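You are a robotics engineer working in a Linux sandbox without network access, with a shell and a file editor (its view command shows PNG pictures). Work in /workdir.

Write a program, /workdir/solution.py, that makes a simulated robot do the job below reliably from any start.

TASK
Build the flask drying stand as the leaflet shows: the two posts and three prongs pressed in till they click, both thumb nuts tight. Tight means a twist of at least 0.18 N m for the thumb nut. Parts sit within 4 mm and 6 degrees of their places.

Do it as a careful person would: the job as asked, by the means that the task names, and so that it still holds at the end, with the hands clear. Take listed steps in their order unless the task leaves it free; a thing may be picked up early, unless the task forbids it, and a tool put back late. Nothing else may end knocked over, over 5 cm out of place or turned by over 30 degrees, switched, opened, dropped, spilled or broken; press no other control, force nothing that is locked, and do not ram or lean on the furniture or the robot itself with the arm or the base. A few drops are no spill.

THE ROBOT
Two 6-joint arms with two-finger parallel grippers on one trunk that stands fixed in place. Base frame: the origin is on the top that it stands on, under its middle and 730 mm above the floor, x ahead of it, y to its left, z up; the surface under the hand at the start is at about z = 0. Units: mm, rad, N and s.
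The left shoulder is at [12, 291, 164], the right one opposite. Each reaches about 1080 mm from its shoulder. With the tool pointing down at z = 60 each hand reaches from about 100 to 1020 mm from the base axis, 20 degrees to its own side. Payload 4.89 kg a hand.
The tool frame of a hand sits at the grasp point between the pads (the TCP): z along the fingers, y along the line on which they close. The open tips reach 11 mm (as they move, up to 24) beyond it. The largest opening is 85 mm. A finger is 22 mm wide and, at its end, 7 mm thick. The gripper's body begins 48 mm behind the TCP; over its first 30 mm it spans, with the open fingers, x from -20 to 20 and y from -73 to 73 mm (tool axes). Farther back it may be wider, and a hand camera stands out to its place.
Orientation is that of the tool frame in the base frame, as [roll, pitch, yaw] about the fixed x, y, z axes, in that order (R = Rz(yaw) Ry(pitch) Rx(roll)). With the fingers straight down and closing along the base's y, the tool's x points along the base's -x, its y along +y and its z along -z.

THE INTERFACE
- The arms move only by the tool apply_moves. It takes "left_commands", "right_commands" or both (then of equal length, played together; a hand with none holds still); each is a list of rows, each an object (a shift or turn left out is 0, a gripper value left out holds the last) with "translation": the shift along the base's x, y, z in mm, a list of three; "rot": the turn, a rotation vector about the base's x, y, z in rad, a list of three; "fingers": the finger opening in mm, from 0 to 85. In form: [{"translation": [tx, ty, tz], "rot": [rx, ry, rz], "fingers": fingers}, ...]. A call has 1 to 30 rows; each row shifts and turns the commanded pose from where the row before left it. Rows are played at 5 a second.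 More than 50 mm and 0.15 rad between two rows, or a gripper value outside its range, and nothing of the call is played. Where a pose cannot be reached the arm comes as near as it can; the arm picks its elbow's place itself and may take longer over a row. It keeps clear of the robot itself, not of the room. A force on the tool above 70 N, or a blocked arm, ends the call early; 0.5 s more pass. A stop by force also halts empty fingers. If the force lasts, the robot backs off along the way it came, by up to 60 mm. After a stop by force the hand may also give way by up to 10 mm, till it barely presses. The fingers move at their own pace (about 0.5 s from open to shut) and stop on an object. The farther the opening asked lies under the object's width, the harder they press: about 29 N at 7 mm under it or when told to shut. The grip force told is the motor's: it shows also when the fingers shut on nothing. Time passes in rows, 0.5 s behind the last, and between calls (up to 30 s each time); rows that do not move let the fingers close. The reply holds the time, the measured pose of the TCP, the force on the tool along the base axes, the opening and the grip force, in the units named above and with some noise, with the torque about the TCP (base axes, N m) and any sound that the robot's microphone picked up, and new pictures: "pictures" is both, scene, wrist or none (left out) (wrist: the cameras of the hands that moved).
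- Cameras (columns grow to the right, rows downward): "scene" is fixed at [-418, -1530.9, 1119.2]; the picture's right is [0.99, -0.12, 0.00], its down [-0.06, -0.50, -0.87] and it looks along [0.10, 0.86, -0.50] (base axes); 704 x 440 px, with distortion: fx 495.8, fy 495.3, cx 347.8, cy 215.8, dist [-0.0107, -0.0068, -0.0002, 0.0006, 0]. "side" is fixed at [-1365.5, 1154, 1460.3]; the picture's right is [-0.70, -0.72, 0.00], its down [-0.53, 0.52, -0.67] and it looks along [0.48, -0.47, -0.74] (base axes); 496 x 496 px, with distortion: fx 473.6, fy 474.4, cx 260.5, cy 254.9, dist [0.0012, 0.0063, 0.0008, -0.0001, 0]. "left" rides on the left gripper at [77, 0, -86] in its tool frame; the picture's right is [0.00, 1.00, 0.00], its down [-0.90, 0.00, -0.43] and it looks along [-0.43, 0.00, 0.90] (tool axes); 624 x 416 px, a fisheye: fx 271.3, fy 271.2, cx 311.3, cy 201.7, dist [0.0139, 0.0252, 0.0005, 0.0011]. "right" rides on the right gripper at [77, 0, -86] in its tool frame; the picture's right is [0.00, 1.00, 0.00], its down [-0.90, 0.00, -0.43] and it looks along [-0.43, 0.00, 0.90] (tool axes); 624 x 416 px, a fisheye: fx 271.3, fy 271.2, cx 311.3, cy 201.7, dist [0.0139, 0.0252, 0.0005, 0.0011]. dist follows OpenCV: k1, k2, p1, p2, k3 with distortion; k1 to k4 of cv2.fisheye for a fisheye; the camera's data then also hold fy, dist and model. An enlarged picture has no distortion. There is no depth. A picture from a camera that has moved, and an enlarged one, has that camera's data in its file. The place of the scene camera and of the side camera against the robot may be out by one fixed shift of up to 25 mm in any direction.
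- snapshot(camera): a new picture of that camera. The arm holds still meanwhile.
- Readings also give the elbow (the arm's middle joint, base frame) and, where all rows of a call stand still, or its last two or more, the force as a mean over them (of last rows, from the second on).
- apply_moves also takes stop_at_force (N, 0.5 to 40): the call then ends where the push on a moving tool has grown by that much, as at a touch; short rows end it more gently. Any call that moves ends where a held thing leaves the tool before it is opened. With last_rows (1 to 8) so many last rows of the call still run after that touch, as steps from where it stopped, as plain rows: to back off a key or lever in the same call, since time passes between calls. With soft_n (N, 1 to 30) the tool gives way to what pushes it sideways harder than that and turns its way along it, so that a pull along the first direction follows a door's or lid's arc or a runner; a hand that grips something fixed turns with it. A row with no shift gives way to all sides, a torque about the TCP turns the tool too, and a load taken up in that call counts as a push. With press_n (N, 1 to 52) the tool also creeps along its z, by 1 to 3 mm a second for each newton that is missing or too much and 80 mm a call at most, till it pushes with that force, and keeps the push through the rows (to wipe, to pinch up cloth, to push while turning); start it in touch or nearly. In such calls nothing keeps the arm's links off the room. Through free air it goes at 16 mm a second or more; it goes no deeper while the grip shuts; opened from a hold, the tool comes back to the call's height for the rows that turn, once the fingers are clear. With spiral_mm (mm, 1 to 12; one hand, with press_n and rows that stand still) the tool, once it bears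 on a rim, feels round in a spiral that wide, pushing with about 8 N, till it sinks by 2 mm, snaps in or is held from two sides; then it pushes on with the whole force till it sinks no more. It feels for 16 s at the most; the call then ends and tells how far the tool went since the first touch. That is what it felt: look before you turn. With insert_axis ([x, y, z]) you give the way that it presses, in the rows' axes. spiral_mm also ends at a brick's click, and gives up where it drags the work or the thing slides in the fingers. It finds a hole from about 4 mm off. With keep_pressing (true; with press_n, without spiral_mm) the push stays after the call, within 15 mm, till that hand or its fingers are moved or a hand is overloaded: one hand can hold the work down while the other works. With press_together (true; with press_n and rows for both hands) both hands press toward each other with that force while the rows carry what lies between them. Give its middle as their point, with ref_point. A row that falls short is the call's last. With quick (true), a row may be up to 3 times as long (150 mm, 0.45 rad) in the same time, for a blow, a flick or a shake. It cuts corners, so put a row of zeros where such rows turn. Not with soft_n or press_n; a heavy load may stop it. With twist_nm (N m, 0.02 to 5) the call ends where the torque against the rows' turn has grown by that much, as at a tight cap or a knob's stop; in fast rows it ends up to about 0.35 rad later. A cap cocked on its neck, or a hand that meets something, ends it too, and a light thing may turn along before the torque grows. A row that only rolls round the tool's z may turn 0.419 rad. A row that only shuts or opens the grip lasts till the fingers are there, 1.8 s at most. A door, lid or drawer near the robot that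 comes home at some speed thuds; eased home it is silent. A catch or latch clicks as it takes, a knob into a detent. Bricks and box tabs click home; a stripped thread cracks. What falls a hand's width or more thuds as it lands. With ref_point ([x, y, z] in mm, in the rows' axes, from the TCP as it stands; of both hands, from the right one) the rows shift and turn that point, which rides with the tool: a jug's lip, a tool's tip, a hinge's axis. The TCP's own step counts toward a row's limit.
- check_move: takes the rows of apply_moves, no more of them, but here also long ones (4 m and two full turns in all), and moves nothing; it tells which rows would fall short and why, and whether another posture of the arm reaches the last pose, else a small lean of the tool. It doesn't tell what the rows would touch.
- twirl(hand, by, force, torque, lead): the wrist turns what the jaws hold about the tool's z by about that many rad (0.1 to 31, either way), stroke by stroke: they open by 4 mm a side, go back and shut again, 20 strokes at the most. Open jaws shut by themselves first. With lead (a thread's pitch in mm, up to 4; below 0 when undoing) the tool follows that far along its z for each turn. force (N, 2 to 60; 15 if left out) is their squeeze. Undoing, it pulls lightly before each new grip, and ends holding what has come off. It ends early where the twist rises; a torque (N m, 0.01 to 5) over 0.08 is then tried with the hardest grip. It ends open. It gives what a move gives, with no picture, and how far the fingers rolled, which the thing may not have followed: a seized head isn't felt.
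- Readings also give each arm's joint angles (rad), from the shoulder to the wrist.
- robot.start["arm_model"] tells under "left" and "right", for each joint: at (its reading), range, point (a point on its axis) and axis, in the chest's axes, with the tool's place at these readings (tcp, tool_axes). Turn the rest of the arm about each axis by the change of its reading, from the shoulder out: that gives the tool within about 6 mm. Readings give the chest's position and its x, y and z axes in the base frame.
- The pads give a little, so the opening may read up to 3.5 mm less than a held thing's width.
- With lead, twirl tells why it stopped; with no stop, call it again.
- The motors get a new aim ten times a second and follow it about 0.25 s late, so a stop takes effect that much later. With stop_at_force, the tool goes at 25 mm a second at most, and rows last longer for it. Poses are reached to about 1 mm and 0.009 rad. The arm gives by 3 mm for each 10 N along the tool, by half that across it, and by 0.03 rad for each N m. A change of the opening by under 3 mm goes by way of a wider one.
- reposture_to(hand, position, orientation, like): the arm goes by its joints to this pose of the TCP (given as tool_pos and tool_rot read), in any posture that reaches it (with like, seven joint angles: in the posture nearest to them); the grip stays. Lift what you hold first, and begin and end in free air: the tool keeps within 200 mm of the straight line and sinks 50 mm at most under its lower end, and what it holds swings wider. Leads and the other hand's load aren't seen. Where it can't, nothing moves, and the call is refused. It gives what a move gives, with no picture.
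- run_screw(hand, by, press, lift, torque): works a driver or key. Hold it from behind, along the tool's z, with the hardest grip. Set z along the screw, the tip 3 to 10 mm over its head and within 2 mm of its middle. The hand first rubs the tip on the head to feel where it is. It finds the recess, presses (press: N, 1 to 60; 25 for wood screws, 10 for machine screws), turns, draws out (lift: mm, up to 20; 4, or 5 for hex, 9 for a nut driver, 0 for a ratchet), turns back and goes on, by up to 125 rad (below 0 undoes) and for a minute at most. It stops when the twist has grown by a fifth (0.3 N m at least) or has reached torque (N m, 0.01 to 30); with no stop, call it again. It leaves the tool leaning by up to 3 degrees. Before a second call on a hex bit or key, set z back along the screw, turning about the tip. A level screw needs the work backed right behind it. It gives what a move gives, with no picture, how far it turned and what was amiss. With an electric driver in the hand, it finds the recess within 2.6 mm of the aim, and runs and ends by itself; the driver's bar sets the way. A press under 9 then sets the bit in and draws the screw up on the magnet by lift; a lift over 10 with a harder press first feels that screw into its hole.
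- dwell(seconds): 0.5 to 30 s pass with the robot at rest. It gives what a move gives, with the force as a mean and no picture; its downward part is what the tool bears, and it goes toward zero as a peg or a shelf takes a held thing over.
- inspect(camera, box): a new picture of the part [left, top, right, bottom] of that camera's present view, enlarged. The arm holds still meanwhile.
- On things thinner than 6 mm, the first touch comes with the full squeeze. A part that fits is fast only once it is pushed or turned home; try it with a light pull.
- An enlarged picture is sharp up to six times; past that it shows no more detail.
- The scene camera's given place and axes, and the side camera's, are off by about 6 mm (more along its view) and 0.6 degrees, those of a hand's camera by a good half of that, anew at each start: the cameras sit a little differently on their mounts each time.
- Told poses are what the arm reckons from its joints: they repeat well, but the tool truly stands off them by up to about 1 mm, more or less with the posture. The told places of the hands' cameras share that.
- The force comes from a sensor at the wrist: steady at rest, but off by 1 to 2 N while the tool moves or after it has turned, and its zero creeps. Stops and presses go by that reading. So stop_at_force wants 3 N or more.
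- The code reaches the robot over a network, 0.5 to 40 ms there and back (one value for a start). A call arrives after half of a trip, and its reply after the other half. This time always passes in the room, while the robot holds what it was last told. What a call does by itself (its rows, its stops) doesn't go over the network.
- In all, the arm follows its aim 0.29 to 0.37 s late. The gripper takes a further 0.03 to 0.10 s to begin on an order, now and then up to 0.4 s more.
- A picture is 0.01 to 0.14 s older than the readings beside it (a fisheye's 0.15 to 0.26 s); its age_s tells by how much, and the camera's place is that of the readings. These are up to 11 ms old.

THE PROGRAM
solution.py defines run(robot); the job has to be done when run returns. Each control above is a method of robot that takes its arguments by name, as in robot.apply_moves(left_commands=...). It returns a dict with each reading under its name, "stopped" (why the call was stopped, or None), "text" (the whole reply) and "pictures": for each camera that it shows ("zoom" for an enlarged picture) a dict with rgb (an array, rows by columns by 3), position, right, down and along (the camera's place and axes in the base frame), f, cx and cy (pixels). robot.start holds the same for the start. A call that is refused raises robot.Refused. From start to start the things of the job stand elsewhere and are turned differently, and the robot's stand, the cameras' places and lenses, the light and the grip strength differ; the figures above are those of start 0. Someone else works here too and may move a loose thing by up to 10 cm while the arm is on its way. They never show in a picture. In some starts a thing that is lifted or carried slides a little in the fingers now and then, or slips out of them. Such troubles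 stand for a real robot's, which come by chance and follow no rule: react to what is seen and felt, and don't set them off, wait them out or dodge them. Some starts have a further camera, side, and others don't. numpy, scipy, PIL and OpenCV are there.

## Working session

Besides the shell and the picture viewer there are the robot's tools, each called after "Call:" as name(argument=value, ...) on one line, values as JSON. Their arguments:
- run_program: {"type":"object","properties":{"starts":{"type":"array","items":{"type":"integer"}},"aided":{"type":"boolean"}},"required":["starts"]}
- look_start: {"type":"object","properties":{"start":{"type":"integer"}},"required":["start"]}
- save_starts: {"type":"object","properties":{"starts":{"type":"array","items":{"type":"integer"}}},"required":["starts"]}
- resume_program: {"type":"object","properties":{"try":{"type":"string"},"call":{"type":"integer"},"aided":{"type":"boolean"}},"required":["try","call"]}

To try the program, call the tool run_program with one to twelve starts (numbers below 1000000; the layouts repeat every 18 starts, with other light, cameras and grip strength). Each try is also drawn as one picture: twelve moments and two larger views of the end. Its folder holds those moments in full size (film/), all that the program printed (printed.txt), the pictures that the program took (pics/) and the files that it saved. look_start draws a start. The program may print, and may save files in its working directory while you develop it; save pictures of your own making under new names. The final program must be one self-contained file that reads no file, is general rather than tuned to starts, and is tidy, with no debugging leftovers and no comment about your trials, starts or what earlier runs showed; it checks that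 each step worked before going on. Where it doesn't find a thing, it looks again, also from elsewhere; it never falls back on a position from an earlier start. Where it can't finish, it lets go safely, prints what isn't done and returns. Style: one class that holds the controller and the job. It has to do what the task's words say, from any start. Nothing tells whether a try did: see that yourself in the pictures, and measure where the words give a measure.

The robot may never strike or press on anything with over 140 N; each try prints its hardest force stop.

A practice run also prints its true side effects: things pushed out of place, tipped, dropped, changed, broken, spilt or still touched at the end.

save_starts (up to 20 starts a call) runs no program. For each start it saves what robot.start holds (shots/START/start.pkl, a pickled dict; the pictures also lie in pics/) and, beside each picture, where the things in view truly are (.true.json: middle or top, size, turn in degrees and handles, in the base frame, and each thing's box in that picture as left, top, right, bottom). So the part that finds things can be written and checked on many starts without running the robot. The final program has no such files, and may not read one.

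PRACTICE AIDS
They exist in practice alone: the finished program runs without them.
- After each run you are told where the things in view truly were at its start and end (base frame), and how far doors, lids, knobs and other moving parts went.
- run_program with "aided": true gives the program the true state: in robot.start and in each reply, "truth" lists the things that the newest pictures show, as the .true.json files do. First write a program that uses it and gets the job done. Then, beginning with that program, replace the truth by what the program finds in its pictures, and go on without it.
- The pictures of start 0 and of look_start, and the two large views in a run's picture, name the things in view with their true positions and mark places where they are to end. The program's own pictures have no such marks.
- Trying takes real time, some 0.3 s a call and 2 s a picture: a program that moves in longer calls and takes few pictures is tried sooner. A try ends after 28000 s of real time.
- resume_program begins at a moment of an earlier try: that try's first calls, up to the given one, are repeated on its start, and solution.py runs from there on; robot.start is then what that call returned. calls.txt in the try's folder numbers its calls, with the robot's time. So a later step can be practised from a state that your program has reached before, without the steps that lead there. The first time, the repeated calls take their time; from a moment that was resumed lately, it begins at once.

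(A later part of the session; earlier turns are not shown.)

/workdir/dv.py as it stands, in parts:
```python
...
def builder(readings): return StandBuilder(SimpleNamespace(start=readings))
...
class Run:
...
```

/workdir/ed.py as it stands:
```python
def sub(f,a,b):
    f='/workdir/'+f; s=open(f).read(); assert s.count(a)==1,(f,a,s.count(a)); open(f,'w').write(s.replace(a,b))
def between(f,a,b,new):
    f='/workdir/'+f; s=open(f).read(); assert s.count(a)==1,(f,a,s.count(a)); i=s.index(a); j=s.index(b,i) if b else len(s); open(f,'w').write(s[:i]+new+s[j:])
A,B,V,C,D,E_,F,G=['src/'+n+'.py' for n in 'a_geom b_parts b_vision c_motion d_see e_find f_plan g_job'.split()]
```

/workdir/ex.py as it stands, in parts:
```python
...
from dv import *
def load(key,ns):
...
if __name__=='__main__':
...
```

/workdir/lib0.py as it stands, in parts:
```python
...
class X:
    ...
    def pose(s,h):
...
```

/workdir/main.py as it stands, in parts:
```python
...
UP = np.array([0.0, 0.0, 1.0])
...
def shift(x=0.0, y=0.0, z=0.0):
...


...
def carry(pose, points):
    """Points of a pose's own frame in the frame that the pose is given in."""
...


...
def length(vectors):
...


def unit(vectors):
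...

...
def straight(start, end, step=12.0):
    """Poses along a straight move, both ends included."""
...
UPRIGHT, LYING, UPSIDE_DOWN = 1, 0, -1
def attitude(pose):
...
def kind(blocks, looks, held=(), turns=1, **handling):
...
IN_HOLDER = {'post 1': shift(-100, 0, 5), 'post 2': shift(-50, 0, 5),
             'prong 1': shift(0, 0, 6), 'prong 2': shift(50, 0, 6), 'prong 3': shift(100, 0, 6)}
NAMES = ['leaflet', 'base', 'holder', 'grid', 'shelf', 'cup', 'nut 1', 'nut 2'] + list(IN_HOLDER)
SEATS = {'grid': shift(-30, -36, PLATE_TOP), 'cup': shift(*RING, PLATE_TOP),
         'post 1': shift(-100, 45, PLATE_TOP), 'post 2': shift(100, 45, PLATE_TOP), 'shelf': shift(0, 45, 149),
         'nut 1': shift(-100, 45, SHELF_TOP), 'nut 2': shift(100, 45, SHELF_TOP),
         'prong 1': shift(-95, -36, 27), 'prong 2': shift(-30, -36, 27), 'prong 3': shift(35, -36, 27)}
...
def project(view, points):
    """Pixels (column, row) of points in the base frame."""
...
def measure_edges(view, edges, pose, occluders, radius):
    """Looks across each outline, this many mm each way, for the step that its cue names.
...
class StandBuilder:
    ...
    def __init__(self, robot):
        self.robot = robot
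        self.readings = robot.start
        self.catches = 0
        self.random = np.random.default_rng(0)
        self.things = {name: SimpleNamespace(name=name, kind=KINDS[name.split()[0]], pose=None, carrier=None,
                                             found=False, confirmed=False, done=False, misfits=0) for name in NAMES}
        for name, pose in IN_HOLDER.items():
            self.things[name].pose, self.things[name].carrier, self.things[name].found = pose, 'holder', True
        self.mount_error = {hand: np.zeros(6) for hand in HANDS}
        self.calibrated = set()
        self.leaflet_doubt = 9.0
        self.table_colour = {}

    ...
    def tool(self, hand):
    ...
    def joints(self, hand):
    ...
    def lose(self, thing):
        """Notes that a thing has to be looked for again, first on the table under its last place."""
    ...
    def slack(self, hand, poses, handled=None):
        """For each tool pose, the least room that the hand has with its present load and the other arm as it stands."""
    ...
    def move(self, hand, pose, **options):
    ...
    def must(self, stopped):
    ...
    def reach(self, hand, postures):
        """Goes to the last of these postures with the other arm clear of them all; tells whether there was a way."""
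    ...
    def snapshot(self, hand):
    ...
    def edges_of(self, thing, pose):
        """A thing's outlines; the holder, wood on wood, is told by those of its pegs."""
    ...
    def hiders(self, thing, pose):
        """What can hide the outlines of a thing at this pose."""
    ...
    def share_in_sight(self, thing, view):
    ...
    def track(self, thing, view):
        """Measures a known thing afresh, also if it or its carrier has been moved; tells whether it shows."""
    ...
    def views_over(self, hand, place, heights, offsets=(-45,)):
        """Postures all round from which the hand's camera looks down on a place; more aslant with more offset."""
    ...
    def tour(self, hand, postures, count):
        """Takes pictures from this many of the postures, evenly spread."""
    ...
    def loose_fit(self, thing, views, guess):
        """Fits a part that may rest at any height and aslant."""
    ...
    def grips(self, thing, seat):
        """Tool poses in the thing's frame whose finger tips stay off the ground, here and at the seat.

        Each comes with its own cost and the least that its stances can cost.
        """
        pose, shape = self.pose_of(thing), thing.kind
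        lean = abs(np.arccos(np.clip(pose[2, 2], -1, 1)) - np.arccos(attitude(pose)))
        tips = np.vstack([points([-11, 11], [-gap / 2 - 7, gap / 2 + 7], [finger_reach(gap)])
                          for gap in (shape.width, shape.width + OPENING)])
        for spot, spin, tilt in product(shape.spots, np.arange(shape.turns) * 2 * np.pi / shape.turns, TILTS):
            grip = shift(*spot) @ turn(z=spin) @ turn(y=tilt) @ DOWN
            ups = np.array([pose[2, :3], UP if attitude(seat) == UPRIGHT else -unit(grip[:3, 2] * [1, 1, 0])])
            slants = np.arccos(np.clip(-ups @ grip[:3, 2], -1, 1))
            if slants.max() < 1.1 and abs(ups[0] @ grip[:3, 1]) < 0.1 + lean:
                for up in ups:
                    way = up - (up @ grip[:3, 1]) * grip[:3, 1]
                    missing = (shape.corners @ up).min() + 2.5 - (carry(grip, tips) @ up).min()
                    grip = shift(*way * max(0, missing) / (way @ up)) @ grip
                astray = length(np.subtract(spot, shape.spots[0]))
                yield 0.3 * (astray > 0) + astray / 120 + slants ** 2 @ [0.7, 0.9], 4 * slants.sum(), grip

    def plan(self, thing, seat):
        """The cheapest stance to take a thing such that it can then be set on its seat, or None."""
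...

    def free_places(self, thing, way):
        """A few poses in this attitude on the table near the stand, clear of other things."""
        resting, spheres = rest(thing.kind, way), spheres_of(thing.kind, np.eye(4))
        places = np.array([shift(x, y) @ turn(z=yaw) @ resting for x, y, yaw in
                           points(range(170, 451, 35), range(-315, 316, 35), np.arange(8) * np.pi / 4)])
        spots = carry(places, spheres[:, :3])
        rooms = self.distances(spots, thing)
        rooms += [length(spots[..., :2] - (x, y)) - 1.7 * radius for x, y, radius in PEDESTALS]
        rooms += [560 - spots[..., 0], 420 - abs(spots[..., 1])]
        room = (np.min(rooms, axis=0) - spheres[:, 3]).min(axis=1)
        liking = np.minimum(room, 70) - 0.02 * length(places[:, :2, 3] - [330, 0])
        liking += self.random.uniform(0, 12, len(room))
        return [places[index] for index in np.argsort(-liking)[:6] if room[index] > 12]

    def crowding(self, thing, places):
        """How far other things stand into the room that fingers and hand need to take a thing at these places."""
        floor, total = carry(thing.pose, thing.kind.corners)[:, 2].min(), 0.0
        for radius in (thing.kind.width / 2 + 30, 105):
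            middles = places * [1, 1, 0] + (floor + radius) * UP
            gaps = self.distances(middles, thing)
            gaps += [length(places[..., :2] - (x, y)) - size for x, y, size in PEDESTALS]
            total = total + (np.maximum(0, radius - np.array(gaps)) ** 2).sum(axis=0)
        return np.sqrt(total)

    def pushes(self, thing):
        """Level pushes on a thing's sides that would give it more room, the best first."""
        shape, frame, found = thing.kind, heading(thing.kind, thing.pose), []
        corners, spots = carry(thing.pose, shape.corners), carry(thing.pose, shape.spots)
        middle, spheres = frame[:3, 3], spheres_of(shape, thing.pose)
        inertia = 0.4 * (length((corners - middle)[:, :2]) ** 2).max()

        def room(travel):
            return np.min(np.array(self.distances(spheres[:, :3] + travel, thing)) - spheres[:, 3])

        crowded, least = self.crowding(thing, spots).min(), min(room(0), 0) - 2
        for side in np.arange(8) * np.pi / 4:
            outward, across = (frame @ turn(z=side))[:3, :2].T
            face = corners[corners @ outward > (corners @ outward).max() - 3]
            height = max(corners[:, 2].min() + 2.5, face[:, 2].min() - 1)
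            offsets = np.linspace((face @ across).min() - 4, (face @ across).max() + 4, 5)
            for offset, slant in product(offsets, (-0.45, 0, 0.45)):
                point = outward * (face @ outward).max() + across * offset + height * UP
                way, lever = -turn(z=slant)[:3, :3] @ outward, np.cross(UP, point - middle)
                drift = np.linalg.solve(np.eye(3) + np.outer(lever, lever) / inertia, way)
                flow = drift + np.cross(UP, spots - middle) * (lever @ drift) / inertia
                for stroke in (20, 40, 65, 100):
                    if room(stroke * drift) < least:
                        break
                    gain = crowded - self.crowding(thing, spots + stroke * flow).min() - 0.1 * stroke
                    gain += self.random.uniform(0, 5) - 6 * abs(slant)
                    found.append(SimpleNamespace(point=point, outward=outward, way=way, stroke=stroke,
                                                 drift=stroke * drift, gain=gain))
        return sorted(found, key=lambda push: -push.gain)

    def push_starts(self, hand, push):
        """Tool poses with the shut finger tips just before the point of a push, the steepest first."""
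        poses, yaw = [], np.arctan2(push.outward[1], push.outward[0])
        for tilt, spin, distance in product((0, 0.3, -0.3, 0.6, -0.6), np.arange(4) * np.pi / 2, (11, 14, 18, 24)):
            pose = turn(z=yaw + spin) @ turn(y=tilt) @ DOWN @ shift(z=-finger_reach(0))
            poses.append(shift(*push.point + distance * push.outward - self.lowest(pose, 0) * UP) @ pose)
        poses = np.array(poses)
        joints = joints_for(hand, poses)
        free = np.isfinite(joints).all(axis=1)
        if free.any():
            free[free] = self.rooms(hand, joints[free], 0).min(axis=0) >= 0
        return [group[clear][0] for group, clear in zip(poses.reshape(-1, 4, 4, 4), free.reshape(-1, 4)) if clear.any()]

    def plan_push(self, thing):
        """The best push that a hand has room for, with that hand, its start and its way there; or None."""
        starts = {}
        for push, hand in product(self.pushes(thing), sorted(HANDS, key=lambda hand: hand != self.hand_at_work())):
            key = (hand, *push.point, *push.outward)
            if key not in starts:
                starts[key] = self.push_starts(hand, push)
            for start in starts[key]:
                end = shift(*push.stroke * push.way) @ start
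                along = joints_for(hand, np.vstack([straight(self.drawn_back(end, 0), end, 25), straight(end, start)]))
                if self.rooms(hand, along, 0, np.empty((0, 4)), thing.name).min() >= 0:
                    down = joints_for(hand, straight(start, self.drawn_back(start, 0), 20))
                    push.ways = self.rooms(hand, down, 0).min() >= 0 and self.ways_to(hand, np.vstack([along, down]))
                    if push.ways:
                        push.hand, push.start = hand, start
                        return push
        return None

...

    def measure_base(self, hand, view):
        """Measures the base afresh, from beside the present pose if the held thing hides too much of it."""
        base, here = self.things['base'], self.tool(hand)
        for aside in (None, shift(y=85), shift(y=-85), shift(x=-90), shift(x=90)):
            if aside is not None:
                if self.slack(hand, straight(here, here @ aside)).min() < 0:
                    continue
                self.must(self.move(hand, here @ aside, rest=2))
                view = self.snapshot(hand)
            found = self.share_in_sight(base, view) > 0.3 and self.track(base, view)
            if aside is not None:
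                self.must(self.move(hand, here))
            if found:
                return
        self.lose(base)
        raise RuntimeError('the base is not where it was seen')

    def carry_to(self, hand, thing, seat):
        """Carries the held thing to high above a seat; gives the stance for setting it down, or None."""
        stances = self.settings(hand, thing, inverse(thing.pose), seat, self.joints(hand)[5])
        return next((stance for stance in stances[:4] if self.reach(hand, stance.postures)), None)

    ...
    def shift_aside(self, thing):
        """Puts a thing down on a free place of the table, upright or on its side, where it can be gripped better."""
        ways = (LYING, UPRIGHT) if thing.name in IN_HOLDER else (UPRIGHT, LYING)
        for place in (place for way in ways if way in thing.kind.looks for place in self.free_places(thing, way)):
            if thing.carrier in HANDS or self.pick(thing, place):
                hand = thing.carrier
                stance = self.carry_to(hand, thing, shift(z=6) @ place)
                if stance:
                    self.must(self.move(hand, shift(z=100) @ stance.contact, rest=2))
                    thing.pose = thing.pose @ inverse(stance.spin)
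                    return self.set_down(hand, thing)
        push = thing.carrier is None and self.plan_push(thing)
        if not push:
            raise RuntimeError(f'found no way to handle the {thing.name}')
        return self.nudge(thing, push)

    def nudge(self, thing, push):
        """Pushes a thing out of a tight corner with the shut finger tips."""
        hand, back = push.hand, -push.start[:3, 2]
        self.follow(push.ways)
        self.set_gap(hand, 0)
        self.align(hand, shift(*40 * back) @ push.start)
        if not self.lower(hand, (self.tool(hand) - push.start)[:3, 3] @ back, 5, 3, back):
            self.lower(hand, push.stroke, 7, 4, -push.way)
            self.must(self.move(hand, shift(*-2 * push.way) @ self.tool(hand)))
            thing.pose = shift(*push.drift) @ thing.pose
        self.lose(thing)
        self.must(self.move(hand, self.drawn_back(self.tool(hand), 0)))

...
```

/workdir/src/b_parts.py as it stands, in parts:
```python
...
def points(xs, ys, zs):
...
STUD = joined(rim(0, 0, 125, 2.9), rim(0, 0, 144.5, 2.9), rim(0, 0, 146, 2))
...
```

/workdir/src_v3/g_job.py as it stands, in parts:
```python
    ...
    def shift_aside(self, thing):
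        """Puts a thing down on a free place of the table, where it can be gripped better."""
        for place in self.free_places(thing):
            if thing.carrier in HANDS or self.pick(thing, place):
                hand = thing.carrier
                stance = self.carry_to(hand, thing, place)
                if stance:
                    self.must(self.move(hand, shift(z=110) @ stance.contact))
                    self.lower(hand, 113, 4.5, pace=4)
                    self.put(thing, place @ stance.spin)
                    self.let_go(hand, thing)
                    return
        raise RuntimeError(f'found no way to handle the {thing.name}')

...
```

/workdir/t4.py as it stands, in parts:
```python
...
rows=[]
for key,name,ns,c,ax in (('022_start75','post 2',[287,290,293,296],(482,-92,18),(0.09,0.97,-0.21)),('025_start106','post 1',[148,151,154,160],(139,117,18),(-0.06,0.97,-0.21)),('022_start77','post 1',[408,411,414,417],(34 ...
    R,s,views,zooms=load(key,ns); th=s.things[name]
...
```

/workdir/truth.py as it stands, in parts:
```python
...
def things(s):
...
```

View /workdir/v/a.png

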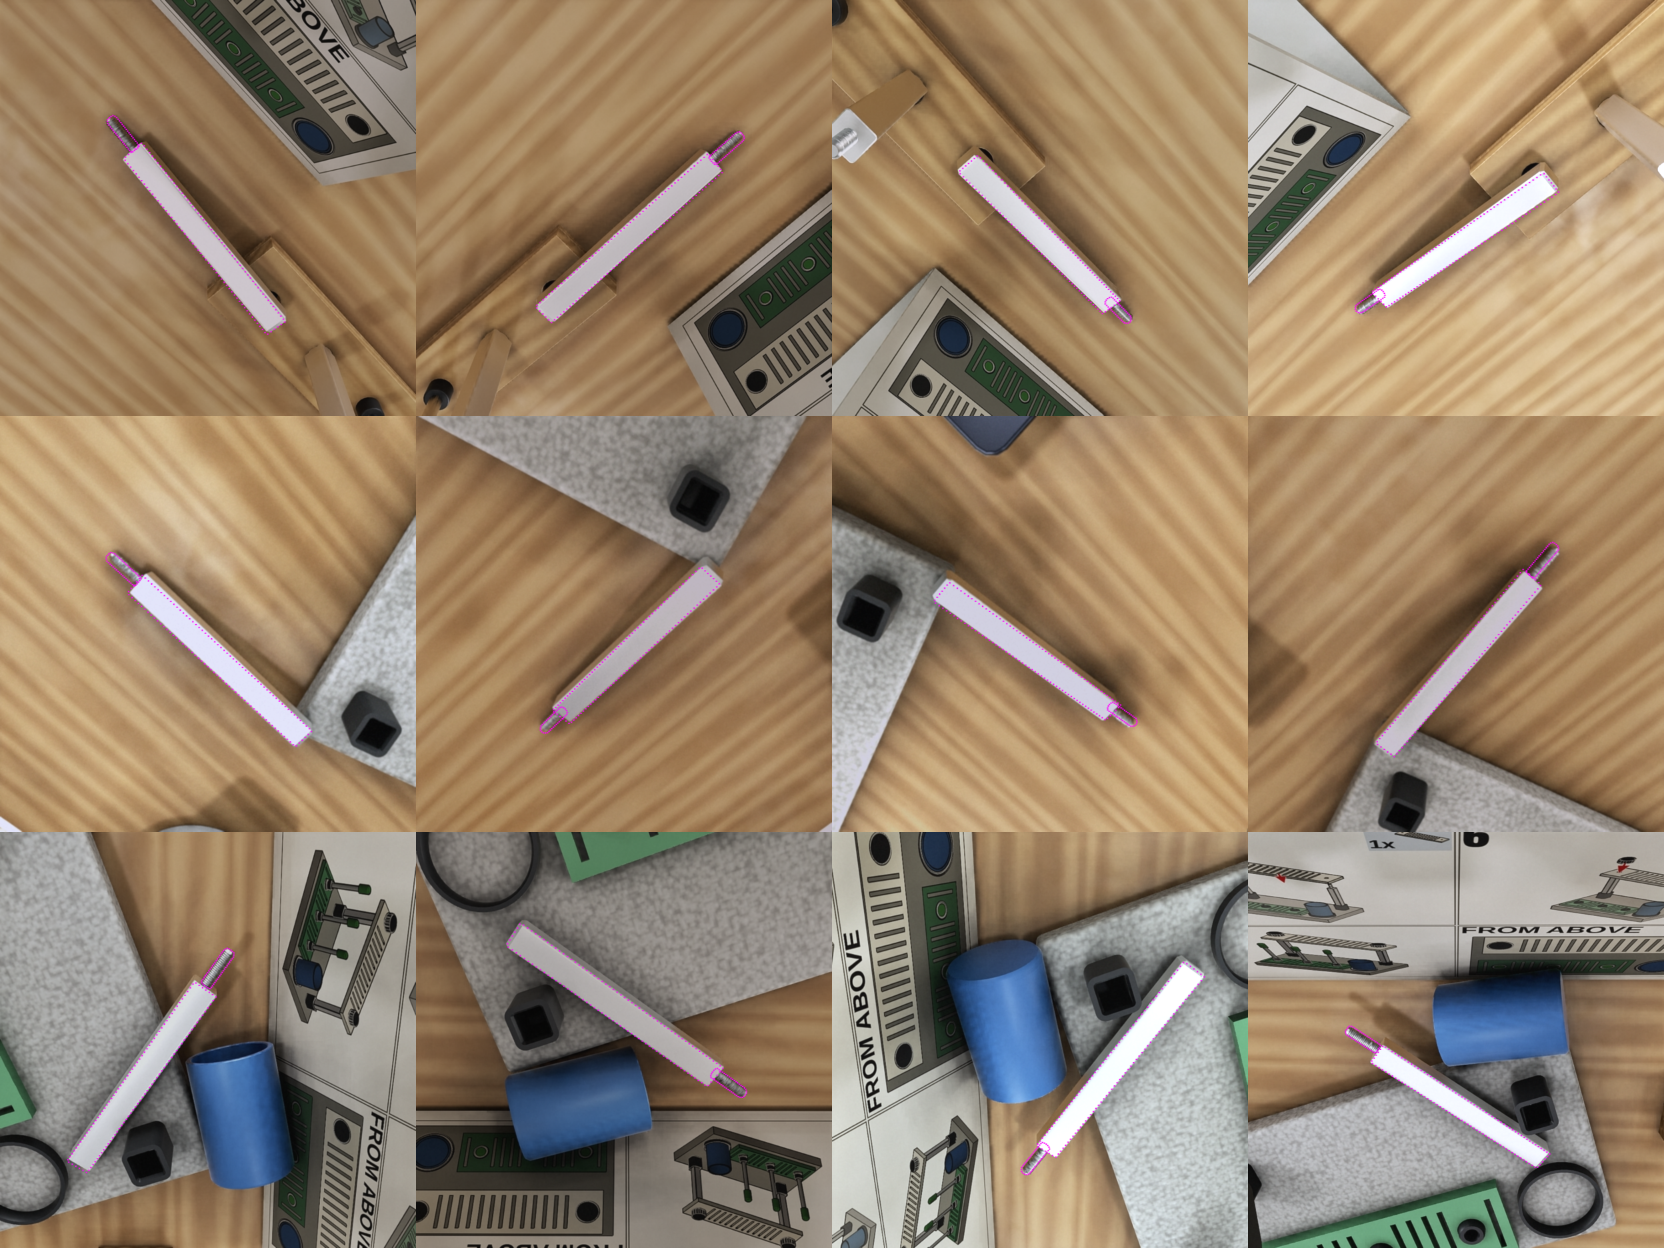

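```bash
cd /workdir; cat > t5.py <<'E'
from ex import *
for key,name,ns,c,ax in (('022_start75','post 2',[287,290,293,296],(482,-92,18),(0.09,0.97,-0.21)),('025_start106','post 1',[148,151,154,160],(139,117,18),(-0.06,0.97,-0.21)),('022_start77','post 1',[408,411,414,417],(342,33,31),(0.58,0.81,0))):
    R,s,views,zooms=load(key,ns); th=s.things[name]
    z=unit(np.array(ax,float)); x=unit(-UP+z[2]*z); P=np.eye(4); P[:3,:3]=np.c_[x,np.cross(z,x),z]; P[:3,3]=c-73*z
    f=s.loose_fit(th,zooms,P); print(key,f.quality,f.strain,carry(f.pose,th.kind.middle),f.pose[:3,:3].round(2).tolist())
    for v in zooms:
        for e in s.edges_of(th,P):
            m=measure_edges(v,[e],f.pose,s.hiders(th,P),2.5)
            if m is None: print('  none'); continue
            miss=((m.target-project(v,carry(f.pose,m.spots)))*m.normal).sum(1)/m.scale
            side=np.sign(m.spots[:,1])
            print('  ',e[1],len(miss),'found %.2f'%m.found.mean(),'scale %.1f'%m.scale.mean(),np.percentile(miss[side>0],[10,30,50,70,90]).round(1),np.percentile(miss[side<0],[10,30,50,70,90]).round(1))
E
python3 t5.py
```

```text
022_start75 0.6815557548395076 1.0355324792939442 [481.83 -92.44  16.88] [[-0.02, -1.0, 0.08], [-0.2, 0.08, 0.98], [-0.98, -0.0, -0.2]]
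   steel 120 found 1.00 scale 2.7 [0.2 0.3 0.3 0.3 0.4] [0.6 0.6 0.6 0.6 0.7]
   None 46 found 0.98 scale 2.7 [-1.4 -1.3 -1.2 -1.  -1. ] [-2.4 -2.3 -0.4  0.2  1.1]
   steel 120 found 1.00 scale 2.7 [0.5 0.5 0.5 0.6 0.6] [0.3 0.4 0.4 0.4 0.4]
   None 46 found 0.98 scale 2.7 [-1.8 -1.7 -1.6 -1.5 -1.3] [-1.9 -1.7 -1.4 -1.3  0.2]
   steel 120 found 1.00 scale 2.7 [0.3 0.4 0.4 0.5 0.5] [0.2 0.3 0.3 0.3 0.3]
   None 37 found 0.78 scale 2.4 [-1.5 -1.   0.2  1.7  2. ] [-1.3 -1.3 -1.2 -0.5  0.9]
   steel 120 found 1.00 scale 2.7 [0.3 0.4 0.4 0.4 0.5] [0.3 0.4 0.4 0.4 0.5]
   None 38 found 0.79 scale 2.4 [-2.1 -1.  -0.5 -0.1  0.9] [-2.4 -2.4 -2.1  0.5  1.5]
025_start106 0.6384754738015607 2.149979783914194 [139.49 115.41  17.21] [[0.02, -1.0, -0.04], [-0.21, -0.05, 0.98], [-0.98, -0.01, -0.21]]
   steel 120 found 1.00 scale 2.7 [0.3 0.4 0.4 0.5 0.6] [0.6 0.7 0.7 0.7 0.7]
   None 46 found 0.98 scale 2.7 [-1.8 -0.9 -0.8 -0.6 -0.4] [-1.5 -1.4 -1.3 -1.   0.3]
   steel 120 found 1.00 scale 2.8 [0.9 0.9 0.9 0.9 1. ] [0.2 0.2 0.2 0.3 0.4]
   None 38 found 0.82 scale 2.5 [-1.7 -0.7  0.4  0.6  1.1] [-1.9 -1.4 -1.1  0.8  1.9]
   steel 120 found 1.00 scale 2.7 [0.6 0.7 0.7 0.8 0.9] [0.4 0.4 0.5 0.6 0.6]
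   None 39 found 0.79 scale 2.5 [-1.5 -1.  -0.8  1.6  2. ] [-0.8  0.   0.2  0.4  1.3]
   steel 120 found 0.99 scale 2.7 [0.1 0.2 0.3 0.3 0.4] [0.7 0.9 0.9 0.9 1. ]
   None 46 found 0.96 scale 2.7 [-2.4 -2.1 -1.9 -1.6  1.1] [-0.9  0.1  0.2  0.3  0.4]
022_start77 0.7551542795167518 0.3142441330101744 [341.77  32.3   30.49] [[0.01, -0.81, 0.58], [-0.02, 0.58, 0.81], [-1.0, -0.02, -0.01]]
   steel 120 found 0.98 scale 2.8 [0.2 0.2 0.3 0.4 0.6] [0.  0.2 0.3 0.4 0.6]
   None 51 found 1.00 scale 2.9 [-0.9 -0.9 -0.8 -0.8  0.2] [-2.2 -2.1 -2.1 -2.   0.2]
   steel 120 found 1.00 scale 2.9 [0.1 0.2 0.3 0.4 0.5] [0.  0.2 0.2 0.2 0.3]
   None 46 found 0.76 scale 2.7 [-1.  -1.  -0.9  0.2  0.3] [-1.5 -0.4 -0.1  0.2  0.6]
   steel 120 found 0.99 scale 2.8 [0.2 0.3 0.4 0.7 0.8] [-0.   0.   0.1  0.1  0.5]
   None 43 found 0.84 scale 2.6 [-0.5  0.1  0.2  0.3  0.4] [-1.  -0.9 -0.9 -0.5  0.8]
   steel 120 found 0.99 scale 2.5 [-0.   0.1  0.2  0.3  0.7] [0.  0.3 0.4 0.4 0.6]
   None 44 found 1.00 scale 2.5 [-0.1 -0.   0.   0.1  0.2] [-1.  -1.  -0.9 -0.9  0. ]
```

```bash
cd /workdir; for cue in cool knob; do python3 - <<E
import re
f='/workdir/src/b_parts.py'; s=open(f).read()
s,n=re.subn(r"\[\(points\(\[-7\], \[-[\d.]+, [\d.]+\], \[[\d.]+, [\d.]+\]\), 'steel'\), \(.*?\)\],\n", "[(points([-7], [-6.8, 6.8], [0.2, 124.8]), 'steel'), (STUD, '$cue')],\n", s); assert n==1
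open(f,'w').write(s)
E
echo == $cue; python3 t5.py | grep -v steel | cut -c1-120; done
```

```text
== cool
022_start75 0.6201162332240706 0.23190016615073034 [481.83 -92.24  17.31] [[-0.02, -1.0, 0.08], [-0.2, 0.08, 0.98], [-0.
   cool 46 found 0.85 scale 2.7 [-1.  -0.9 -0.9 -0.8  1.1] [-1.6 -1.5 -1.5 -1.2  0.4]
   cool 46 found 0.87 scale 2.7 [-1.3 -1.2 -1.1 -1.1  1.6] [-1.  -0.9 -0.8 -0.7  0. ]
   cool 37 found 0.76 scale 2.4 [-0.9 -0.8 -0.7  0.1  2.4] [-1.3 -0.4 -0.2 -0.2  0.1]
   cool 38 found 0.76 scale 2.4 [-0.7 -0.2 -0.2 -0.   0.8] [-1.5 -1.1 -0.9  0.2  1.9]
025_start106 0.6722650061608871 0.7093908747939545 [139.51 115.65  17.57] [[0.02, -1.0, -0.04], [-0.2, -0.05, 0.98], [-0
   cool 46 found 0.85 scale 2.7 [-0.8 -0.7 -0.5 -0.5 -0.4] [-1.1 -0.9 -0.7 -0.5  0.2]
   cool 38 found 0.79 scale 2.5 [-0.3  0.3  0.5  0.6  1.6] [-1.1 -1.  -0.9  0.9  2.2]
   cool 39 found 0.77 scale 2.5 [-1.1 -0.9 -0.8 -0.2  2.2] [-0.4  0.   0.2  0.2  0.4]
   cool 46 found 0.87 scale 2.7 [-1.5 -1.4 -1.3 -1.2  1.5] [0.  0.2 0.3 0.3 0.5]
022_start77 0.7028479766589525 0.05713499583997528 [341.98  32.96  30.81] [[-0.0, -0.82, 0.58], [0.0, 0.58, 0.82], [-1.0
   cool 51 found 0.94 scale 3.0 [-0.8 -0.8 -0.8 -0.7 -0.4] [-0.7 -0.6 -0.3 -0.2 -0. ]
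   cool 46 found 0.78 scale 2.7 [-0.9 -0.8 -0.8 -0.7  0.2] [-0.7 -0.5 -0.4 -0.3  0.2]
   cool 43 found 0.81 scale 2.6 [-1.2 -0.  -0.   0.   0.2] [-1.6 -1.4 -1.4 -1.2  1.5]
   cool 44 found 0.89 scale 2.5 [-0.3 -0.2 -0.2 -0.2 -0.1] [-1.4 -1.3 -1.2 -1.2 -1.2]
== knob
022_start75 0.6915917419135381 0.20032879058664038 [481.82 -92.26  17.25] [[-0.02, -1.0, 0.08], [-0.2, 0.08, 0.98], [-0.
   knob 46 found 0.83 scale 2.7 [-0.9 -0.2 -0.1 -0.1 -0. ] [-1.1 -0.9  1.3  1.5  2.2]
   knob 46 found 0.91 scale 2.7 [-0.7  0.5  1.3  2.   2.2] [-1.5 -0.3 -0.2 -0.1 -0. ]
   knob 37 found 0.54 scale 2.4 [-1.7 -0.   0.2  1.1  2. ] [-2.4 -0.9  0.2  0.4  0.8]
   knob 38 found 0.63 scale 2.4 [-4.5 -4.5  0.4  0.4  0.6] [-4.5 -1.4  0.3  1.3  1.9]
025_start106 0.5461499955993664 0.7026742106000579 [139.52 115.67  17.34] [[0.02, -1.0, -0.04], [-0.2, -0.05, 0.98], [-0
   knob 46 found 0.57 scale 2.7 [-1.5  0.2  0.3  0.5  0.9] [-2.2 -0.5  1.1  1.7  2.2]
   knob 38 found 0.29 scale 2.5 [-1.1 -0.5 -0.3  0.5  1.7] [-0.2 -0.1  0.2  1.   1.2]
   knob 39 found 0.31 scale 2.5 [-2.3 -0.5  0.9  1.7  2.3] [-2.5 -1.5 -0.5  1.3  1.6]
   knob 46 found 0.72 scale 2.7 [-1.   1.   1.5  1.8  2. ] [-2.3 -2.  -1.7 -1.3  1.2]
022_start77 0.8240296843928564 0.09897858049341213 [341.52  32.46  30.57] [[-0.0, -0.82, 0.58], [0.01, 0.58, 0.82], [-1.
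   knob 51 found 0.82 scale 3.0 [-0.4 -0.2 -0.1  0.   0.8] [-0.8 -0.4 -0.3 -0.2 -0. ]
   knob 46 found 0.76 scale 2.8 [-0.2 -0.2 -0.1 -0.1  0.1] [-1.4  0.   0.   0.1  0.6]
   knob 43 found 0.77 scale 2.6 [-2.2 -1.6 -0.9  0.5  0.6] [-4.2 -0.3 -0.3 -0.2 -0.2]
   knob 44 found 0.75 scale 2.5 [-2.4 -1.1  0.4  0.5  0.6] [-0.4 -0.3 -0.2 -0.2 -0. ]
```

```bash
cd /workdir; for cue in cool steel; do python3 - <<E
import re
f='/workdir/src/b_parts.py'; s=open(f).read()
s,n=re.subn(r"\[\(points\(\[-7\], \[-[\d.]+, [\d.]+\], \[[\d.]+, [\d.]+\]\), 'steel'\), \(.*?\)\],\n", "[(points([-7], [-6.8, 6.8], [0.2, 124.8]), 'steel'), (STUD * [0.75, 0.75, 1], '$cue')],\n", s); assert n==1
open(f,'w').write(s)
E
echo == $cue; python3 t5.py | grep start | cut -c1-90; (python3 exs.py 0 019,020,021,022,025 post > /tmp/p0.txt 2>&1 & sleep 2; python3 exs.py 1 019,020,021,022,025 post > /tmp/p1.txt 2>&1; wait); cat /tmp/p0.txt /tmp/p1.txt | cut -c1-200; done
```

```text
== cool
022_start75 0.7714764966945199 0.2380024787813677 [481.85 -92.2   17.43] [[-0.02, -1.0, 0.
025_start106 0.7154897186147182 0.7268321344604438 [139.49 115.67  17.52] [[0.02, -1.0, -0
022_start77 0.9058381739818078 0.21066875697644316 [342.04  33.33  30.02] [[0.01, -0.82, 0
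MISS start58 post 1 [133, 136, 139, 142] [ 424. -228.] None ([411.0, -191.0, 81.0], 19) 2s
FALSE start71 post 2 [395, 398, 401, 404] [578. 450.] ([633.0, 403.0, 110.0], 15) [] 3s
{'MISS': 1, 'ok-none': 73, 'ok': 14, 'FALSE': 1}
WRONG start69 post 2 [314, 317, 320, 323] [ 431. -131.] ([417.0, -128.0, 78.0], 14) ([430.0, -128.0, 78.0], 0) 3s
MISS start71 post 2 [450, 453, 456, 459] [272.  32.] None ([286.0, 50.0, 97.0], 0) 3s
FALSE start76 post 1 [213, 216, 219, 222] [332. -67.] ([280.0, -119.0, 73.0], 0) [] 3s
FALSE start77 post 1 [538, 541, 544, 547] [355. -39.] ([316.0, -3.0, 31.0], 90) [] 4s
WRONG start105 post 2 [212, 215, 218, 221] [368.   8.] ([381.0, -5.0, 14.0], 99) ([367.0, 11.0, 18.0], 81) 4s
{'ok-none': 66, 'ok': 18, 'WRONG': 2, 'MISS': 1, 'FALSE': 2}
== steel
022_start75 0.7546808408000267 0.24150964745424663 [481.84 -92.21  17.39] [[-0.02, -1.0, 0
025_start106 0.7356917388167384 0.7441311997308437 [139.57 115.67  17.53] [[0.03, -1.0, -0
022_start77 0.8963008001930542 0.20266655732994157 [342.07  33.4   30.25] [[0.0, -0.82, 0.
Still running in the background as job /tmp/bash_jobs.1000/667193cdeb17 (pid 11694).
```

```bash
cd /workdir; cat /tmp/bash_jobs.1000/667193cdeb17/rc 2>/dev/null; tail -20 /tmp/bash_jobs.1000/667193cdeb17/stdout; grep -n "124.8" src/b_parts.py; ps aux | grep exs.py | head
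```

```text
0
FALSE start71 post 2 [395, 398, 401, 404] [578. 450.] ([633.0, 403.0, 110.0], 15) [] 3s
{'MISS': 1, 'ok-none': 73, 'ok': 14, 'FALSE': 1}
WRONG start69 post 2 [314, 317, 320, 323] [ 431. -131.] ([417.0, -128.0, 78.0], 14) ([430.0, -128.0, 78.0], 0) 3s
MISS start71 post 2 [450, 453, 456, 459] [272.  32.] None ([286.0, 50.0, 97.0], 0) 3s
FALSE start76 post 1 [213, 216, 219, 222] [332. -67.] ([280.0, -119.0, 73.0], 0) [] 3s
FALSE start77 post 1 [538, 541, 544, 547] [355. -39.] ([316.0, -3.0, 31.0], 90) [] 4s
WRONG start105 post 2 [212, 215, 218, 221] [368.   8.] ([381.0, -5.0, 14.0], 99) ([367.0, 11.0, 18.0], 81) 4s
{'ok-none': 66, 'ok': 18, 'WRONG': 2, 'MISS': 1, 'FALSE': 2}
== steel
022_start75 0.7546808408000267 0.24150964745424663 [481.84 -92.21  17.39] [[-0.02, -1.0, 0
025_start106 0.7356917388167384 0.7441311997308437 [139.57 115.67  17.53] [[0.03, -1.0, -0
022_start77 0.8963008001930542 0.20266655732994157 [342.07  33.4   30.25] [[0.0, -0.82, 0.
MISS start58 post 1 [133, 136, 139, 142] [ 424. -228.] None ([411.0, -191.0, 81.0], 19) 2s
FALSE start71 post 2 [395, 398, 401, 404] [578. 450.] ([633.0, 403.0, 110.0], 15) [] 2s
{'MISS': 1, 'ok-none': 73, 'ok': 14, 'FALSE': 1}
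WRONG start69 post 2 [314, 317, 320, 323] [ 431. -131.] ([417.0, -128.0, 78.0], 14) ([430.0, -128.0, 78.0], 0) 3s
MISS start71 post 2 [450, 453, 456, 459] [272.  32.] None ([286.0, 50.0, 97.0], 0) 3s
FALSE start76 post 1 [213, 216, 219, 222] [332. -67.] ([280.0, -119.0, 73.0], 0) [] 3s
FALSE start77 post 1 [538, 541, 544, 547] [355. -39.] ([316.0, -3.0, 31.0], 90) [] 5s
{'ok-none': 66, 'ok': 19, 'WRONG': 1, 'MISS': 1, 'FALSE': 2}
152:            [(points([-7], [-6.8, 6.8], [0.2, 124.8]), 'steel'), (STUD * [0.75, 0.75, 1], 'steel')],
agent    11846  0.0  0.0   4320  2616 ?        S    17:12   0:00 grep exs.py
```

```bash
cd /workdir; python3 - <<'E'
from ed import *
# A
between(G,"    def measure_base(self, hand, view):","    def carry_to(",'''    def views_of_base(self, hand):
        """Pictures from beside the present pose, then from high above the base; the hand comes back after each."""
        here, posture = self.tool(hand), self.joints(hand)
        for aside in (shift(y=85), shift(y=-85), shift(x=-90), shift(x=90)):
            if self.slack(hand, straight(here, here @ aside)).min() >= 0:
                self.must(self.move(hand, here @ aside, rest=2))
                yield self.snapshot(hand)
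                self.must(self.move(hand, here))
        yield from self.tour(hand, self.views_over(hand, self.things['base'].pose[:3, 3], [360], [40]), 3)

    def measure_base(self, hand, view):
        """Measures the base afresh, from elsewhere if the held thing hides too much of it."""
        base, here, posture = self.things['base'], self.tool(hand), self.joints(hand)

        def shows(view):
            return self.share_in_sight(base, view) > 0.3 and self.track(base, view)

        if shows(view):
            return
        for aside in (shift(y=85), shift(y=-85), shift(x=-90), shift(x=90)):
            if self.slack(hand, straight(here, here @ aside)).min() >= 0:
                self.must(self.move(hand, here @ aside, rest=2))
                found = shows(self.snapshot(hand))
                self.must(self.move(hand, here))
                if found:
                    return
        if not any(map(shows, self.tour(hand, self.views_over(hand, base.pose[:3, 3], [360], [40]), 3))):
            self.lose(base)
            raise RuntimeError('the base is not where it was seen')
        if not self.reach(hand, [posture]):
            raise RuntimeError('found no way back from above the base')

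''')
between(G,"    def views_of_base(self, hand):","    def measure_base(","")
# C, D
sub(F,"""            ups = np.array([pose[2, :3], UP if attitude(seat) == UPRIGHT else -unit(grip[:3, 2] * [1, 1, 0])])
""","""            ups = np.array([pose[2, :3], attitude(seat) * UP if attitude(seat) else -unit(grip[:3, 2] * [1, 1, 0])])
""")
sub(F,'''    def free_places(self, thing, way):
        """A few poses in this attitude on the table near the stand, clear of other things."""
''','''    def handy(self, thing, place):
        """Whether a thing that rested at this place could be taken for its seat, or at least be stood upright."""
        noted, goals = (thing.pose, thing.carrier), [self.things['base'].pose @ SEATS[thing.name]]
        if attitude(place) == LYING and thing.name not in IN_HOLDER:
            goals += self.free_places(thing, UPRIGHT)[:1]
        thing.pose, thing.carrier = place, None
        handy = any(self.plan(thing, goal) for goal in goals)
        thing.pose, thing.carrier = noted
        return handy

    def free_places(self, thing, way):
        """A few poses in this attitude on the table near the stand, clear of other things."""
''')
sub(F,'''    def crowding(self, thing, places):''','''    def places_for(self, thing):
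        """Free places to put a thing down at: the better attitudes first, and of each the handy places first."""
        for way in (LYING, UPRIGHT) if thing.name in IN_HOLDER else (UPRIGHT, LYING, UPSIDE_DOWN):
            awkward = []
            for place in self.free_places(thing, way) if way in thing.kind.looks else ():
                if way != LYING or self.handy(thing, place):
                    yield place
                else:
                    awkward.append(place)
            yield from awkward

    def crowding(self, thing, places):''')
sub(G,'''        """Puts a thing down on a free place of the table, upright or on its side, where it can be gripped better."""
        ways = (LYING, UPRIGHT) if thing.name in IN_HOLDER else (UPRIGHT, LYING)
        for place in (place for way in ways if way in thing.kind.looks for place in self.free_places(thing, way)):
''','''        """Puts a thing down on a free place of the table, where it can be gripped better."""
        for place in self.places_for(thing):
''')
# B
sub(F,"""                    gain += self.random.uniform(0, 5) - 6 * abs(slant)
""","""                    gain += self.random.uniform(0, 5) - 6 * abs(slant) - 100 * tried
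""")
sub(F,"""                flow = drift + np.cross(UP, spots - middle) * (lever @ drift) / inertia
""","""                flow = drift + np.cross(UP, spots - middle) * (lever @ drift) / inertia
                tried = sum(length(point - old.point) < 8 and way @ old.way > 0.8 for old in thing.nudges)
""")
sub(F,"(face @ across).min() - 4, (face @ across).max() + 4, 5)","(face @ across).min() - 2, (face @ across).max() + 2, 5)")
sub(F,"push.point + distance * push.outward - self.lowest","push.point - distance * push.way - self.lowest")
sub(F,"key = (hand, *push.point, *push.outward)","key = (hand, *push.point, *push.way)")
sub(C,"""found=False, confirmed=False, done=False, misfits=0) for name in NAMES}""","""found=False, confirmed=False, done=False, misfits=0, nudges=[])
                       for name in NAMES}""")
sub(G,"""        hand, back = push.hand, -push.start[:3, 2]
""","""        hand, back = push.hand, -push.start[:3, 2]
        thing.nudges.append(push)
""")
E
cat > t6.py <<'E'
# replay the choice of shift_aside at install marks
from dv import *
key,name=sys.argv[1:3]
m=pickle.load(open(Run(key).dir+'/marks.pkl','rb'))
for k in map(int,sys.argv[3:]) if len(sys.argv)>3 else sorted(m):
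    st=m[k]; s=builder(st['readings'])
    for n,t in s.things.items(): (t.pose,t.carrier),(t.found,t.done)=st['things'][n],st['flags'][n]
    s.leaflet_doubt=1; th=s.things[name]
    if th.carrier is not None or not th.found or th.done: continue
    print(k,'at',carry(th.pose,th.kind.middle).round(),'axis',th.pose[:3,2].round(1),end=': '); t0=time.time()
    for step in range(6):
        if s.plan(th,s.things['base'].pose@SEATS[name]): print('SEAT',end=''); break
        for place in s.places_for(th):
            p=s.plan(th,place)
            if p: print('->',place[:2,3].round(),place[:3,2].round(1),end=' '); th.pose=place; break
        else:
            p=s.plan_push(th); print('push',p and (p.point.round(),p.way,p.stroke,round(p.gain)),end=' ')
            if not p: break
            th.nudges.append(p); th.pose=shift(*p.drift)@th.pose
    print(' %.0fs'%(time.time()-t0),flush=True)
E
(timeout 500 python3 t6.py 025_start105 "nut 1" 476 495 513 533 > /tmp/a.txt 2>&1 & sleep 2; grep -n -E "> install|plan_push" runs/025_start106/log.txt | cut -c1-160| tail -32; python3 -c "
import pickle
for k in (106,108,102,105): print(k,sorted(pickle.load(open('runs/025_start%d/marks.pkl'%k,'rb'))))"; wait); cat /tmp/a.txt
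```

```text
107:> install grid
161:> install cup
245:> install post 1
317:> install post 1
503:> install post 1
535:> install post 1
671:> install post 2
703:> install post 2
767:> install post 2
845:> install shelf
878:> install shelf
964:> install nut 1
1020:> install nut 2
1054:> install nut 2
1126:  plan_push nut 2 ('left', array([501.,  -5.,   3.]), array([0.31, 0.95, 0.  ]), 20, 'gain -1') 1.4s
1140:> install nut 2
1212:  plan_push nut 2 ('left', array([508.,  10.,   2.]), array([0.3 , 0.95, 0.  ]), 20, 'gain -2') 1.1s
1228:> install nut 2
1300:  plan_push nut 2 ('left', array([509.,  28.,   2.]), array([0.33, 0.94, 0.  ]), 20, 'gain -1') 1.1s
1313:> install nut 2
1385:  plan_push nut 2 ('left', array([512.,  47.,   2.]), array([0.32, 0.95, 0.  ]), 20, 'gain -5') 1.4s
1398:> install nut 2
1470:  plan_push nut 2 ('left', array([514.,  66.,   3.]), array([0.31, 0.95, 0.  ]), 20, 'gain -2') 1.3s
1484:> install nut 2
1556:  plan_push nut 2 ('left', array([517., 121.,   3.]), array([-0.93, -0.37,  0.  ]), 40, 'gain 3') 2.2s
1570:> install prong 1
1604:> install prong 1
1695:> install prong 2
1765:> install prong 3
106 [56, 85, 113, 142, 225, 234, 289, 305, 340, 372, 389, 435, 465, 482, 507, 534, 558, 582, 607, 631, 649, 696, 724]
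108 [56, 85, 114, 143, 172, 190, 209, 236, 255, 283, 307, 342, 363, 388, 403, 441, 470, 489, 508, 527, 556, 591, 609, 634]
102 [100, 131, 162, 192, 207, 237, 270, 310, 332, 372, 388, 427, 447, 487, 512, 540, 583, 611, 639]
105 [65, 98, 117, 161, 191, 207, 241, 255, 305, 334, 371, 421, 436, 476, 495, 513, 533, 557, 576, 607, 623, 647, 671, 697, 721, 745, 771, 786, 829, 855, 881, 905, 930, 955]
476 at [240. -70.  14.] axis [-0.  1.  0.]: -> [275. -96.] [-0. -1.  0.] -> [310. -70.] [0. 0. 1.] SEAT 4s
495 at [310. -70.  14.] axis [-0.  1.  0.]: -> [275. -96.] [-0. -1.  0.] -> [ 275. -105.] [0. 0. 1.] SEAT 4s
513 at [450.  35.  14.] axis [0.7 0.7 0. ]: -> [275. -96.] [-0. -1.  0.] -> [310. -70.] [0. 0. 1.] SEAT 4s
533 at [310. -70.  14.] axis [-0.7  0.7  0. ]: -> [275. -96.] [-0. -1.  0.] -> [ 275. -105.] [0. 0. 1.] SEAT 4s
```

```bash
cd /workdir; (timeout 550 python3 t6.py 025_start106 "nut 2" 534 558 607 > /tmp/a.txt 2>&1; timeout 200 python3 t6.py 025_start102 "nut 2" >> /tmp/a.txt 2>&1) & sleep 2; (for n in "nut 1" "nut 2"; do timeout 200 python3 t6.py 025_start108 "$n" 388 403 441 470 489 508; done; timeout 300 python3 t6.py 025_start105 "prong 1" 647 671 697 ) > /tmp/b.txt 2>&1; wait; cat /tmp/a.txt; echo; cat /tmp/b.txt
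```

```text
100 at [94. 84.  9.] axis [ 0. -0.  1.]: SEAT 1s
131 at [94. 84.  9.] axis [ 0. -0.  1.]: SEAT 1s
162 at [94. 84.  9.] axis [ 0. -0.  1.]: SEAT 1s
192 at [94. 84.  9.] axis [ 0. -0.  1.]: SEAT 1s
207 at [94. 84.  9.] axis [ 0. -0.  1.]: SEAT 1s
237 at [94. 84.  9.] axis [ 0. -0.  1.]: SEAT 1s
270 at [94. 84.  9.] axis [ 0. -0.  1.]: SEAT 1s
310 at [94. 84.  9.] axis [ 0. -0.  1.]: SEAT 1s
332 at [94. 84.  9.] axis [ 0. -0.  1.]: SEAT 1s
372 at [94. 84.  9.] axis [ 0. -0.  1.]: SEAT 1s
427 at [ 415. -210.   14.] axis [ 0.7 -0.7  0. ]: -> [ 450. -210.] [0. 0. 1.] SEAT 1s
447 at [ 416. -174.    9.] axis [0. 0. 1.]: SEAT 2s
487 at [ 450. -174.   14.] axis [-0. -1.  0.]: -> [ 450. -210.] [0. 0. 1.] SEAT 1s
512 at [ 450. -175.    9.] axis [0. 0. 1.]: SEAT 1s
583 at [ 450. -175.   14.] axis [-0.7 -0.7  0. ]: -> [ 450. -210.] [0. 0. 1.] SEAT 1s
611 at [ 450. -175.   14.] axis [-0.7 -0.7  0. ]: -> [ 450. -210.] [0. 0. 1.] SEAT 1s
639 at [ 450. -175.   14.] axis [-0.7 -0.7  0. ]: -> [ 450. -210.] [0. 0. 1.] SEAT 1s
```

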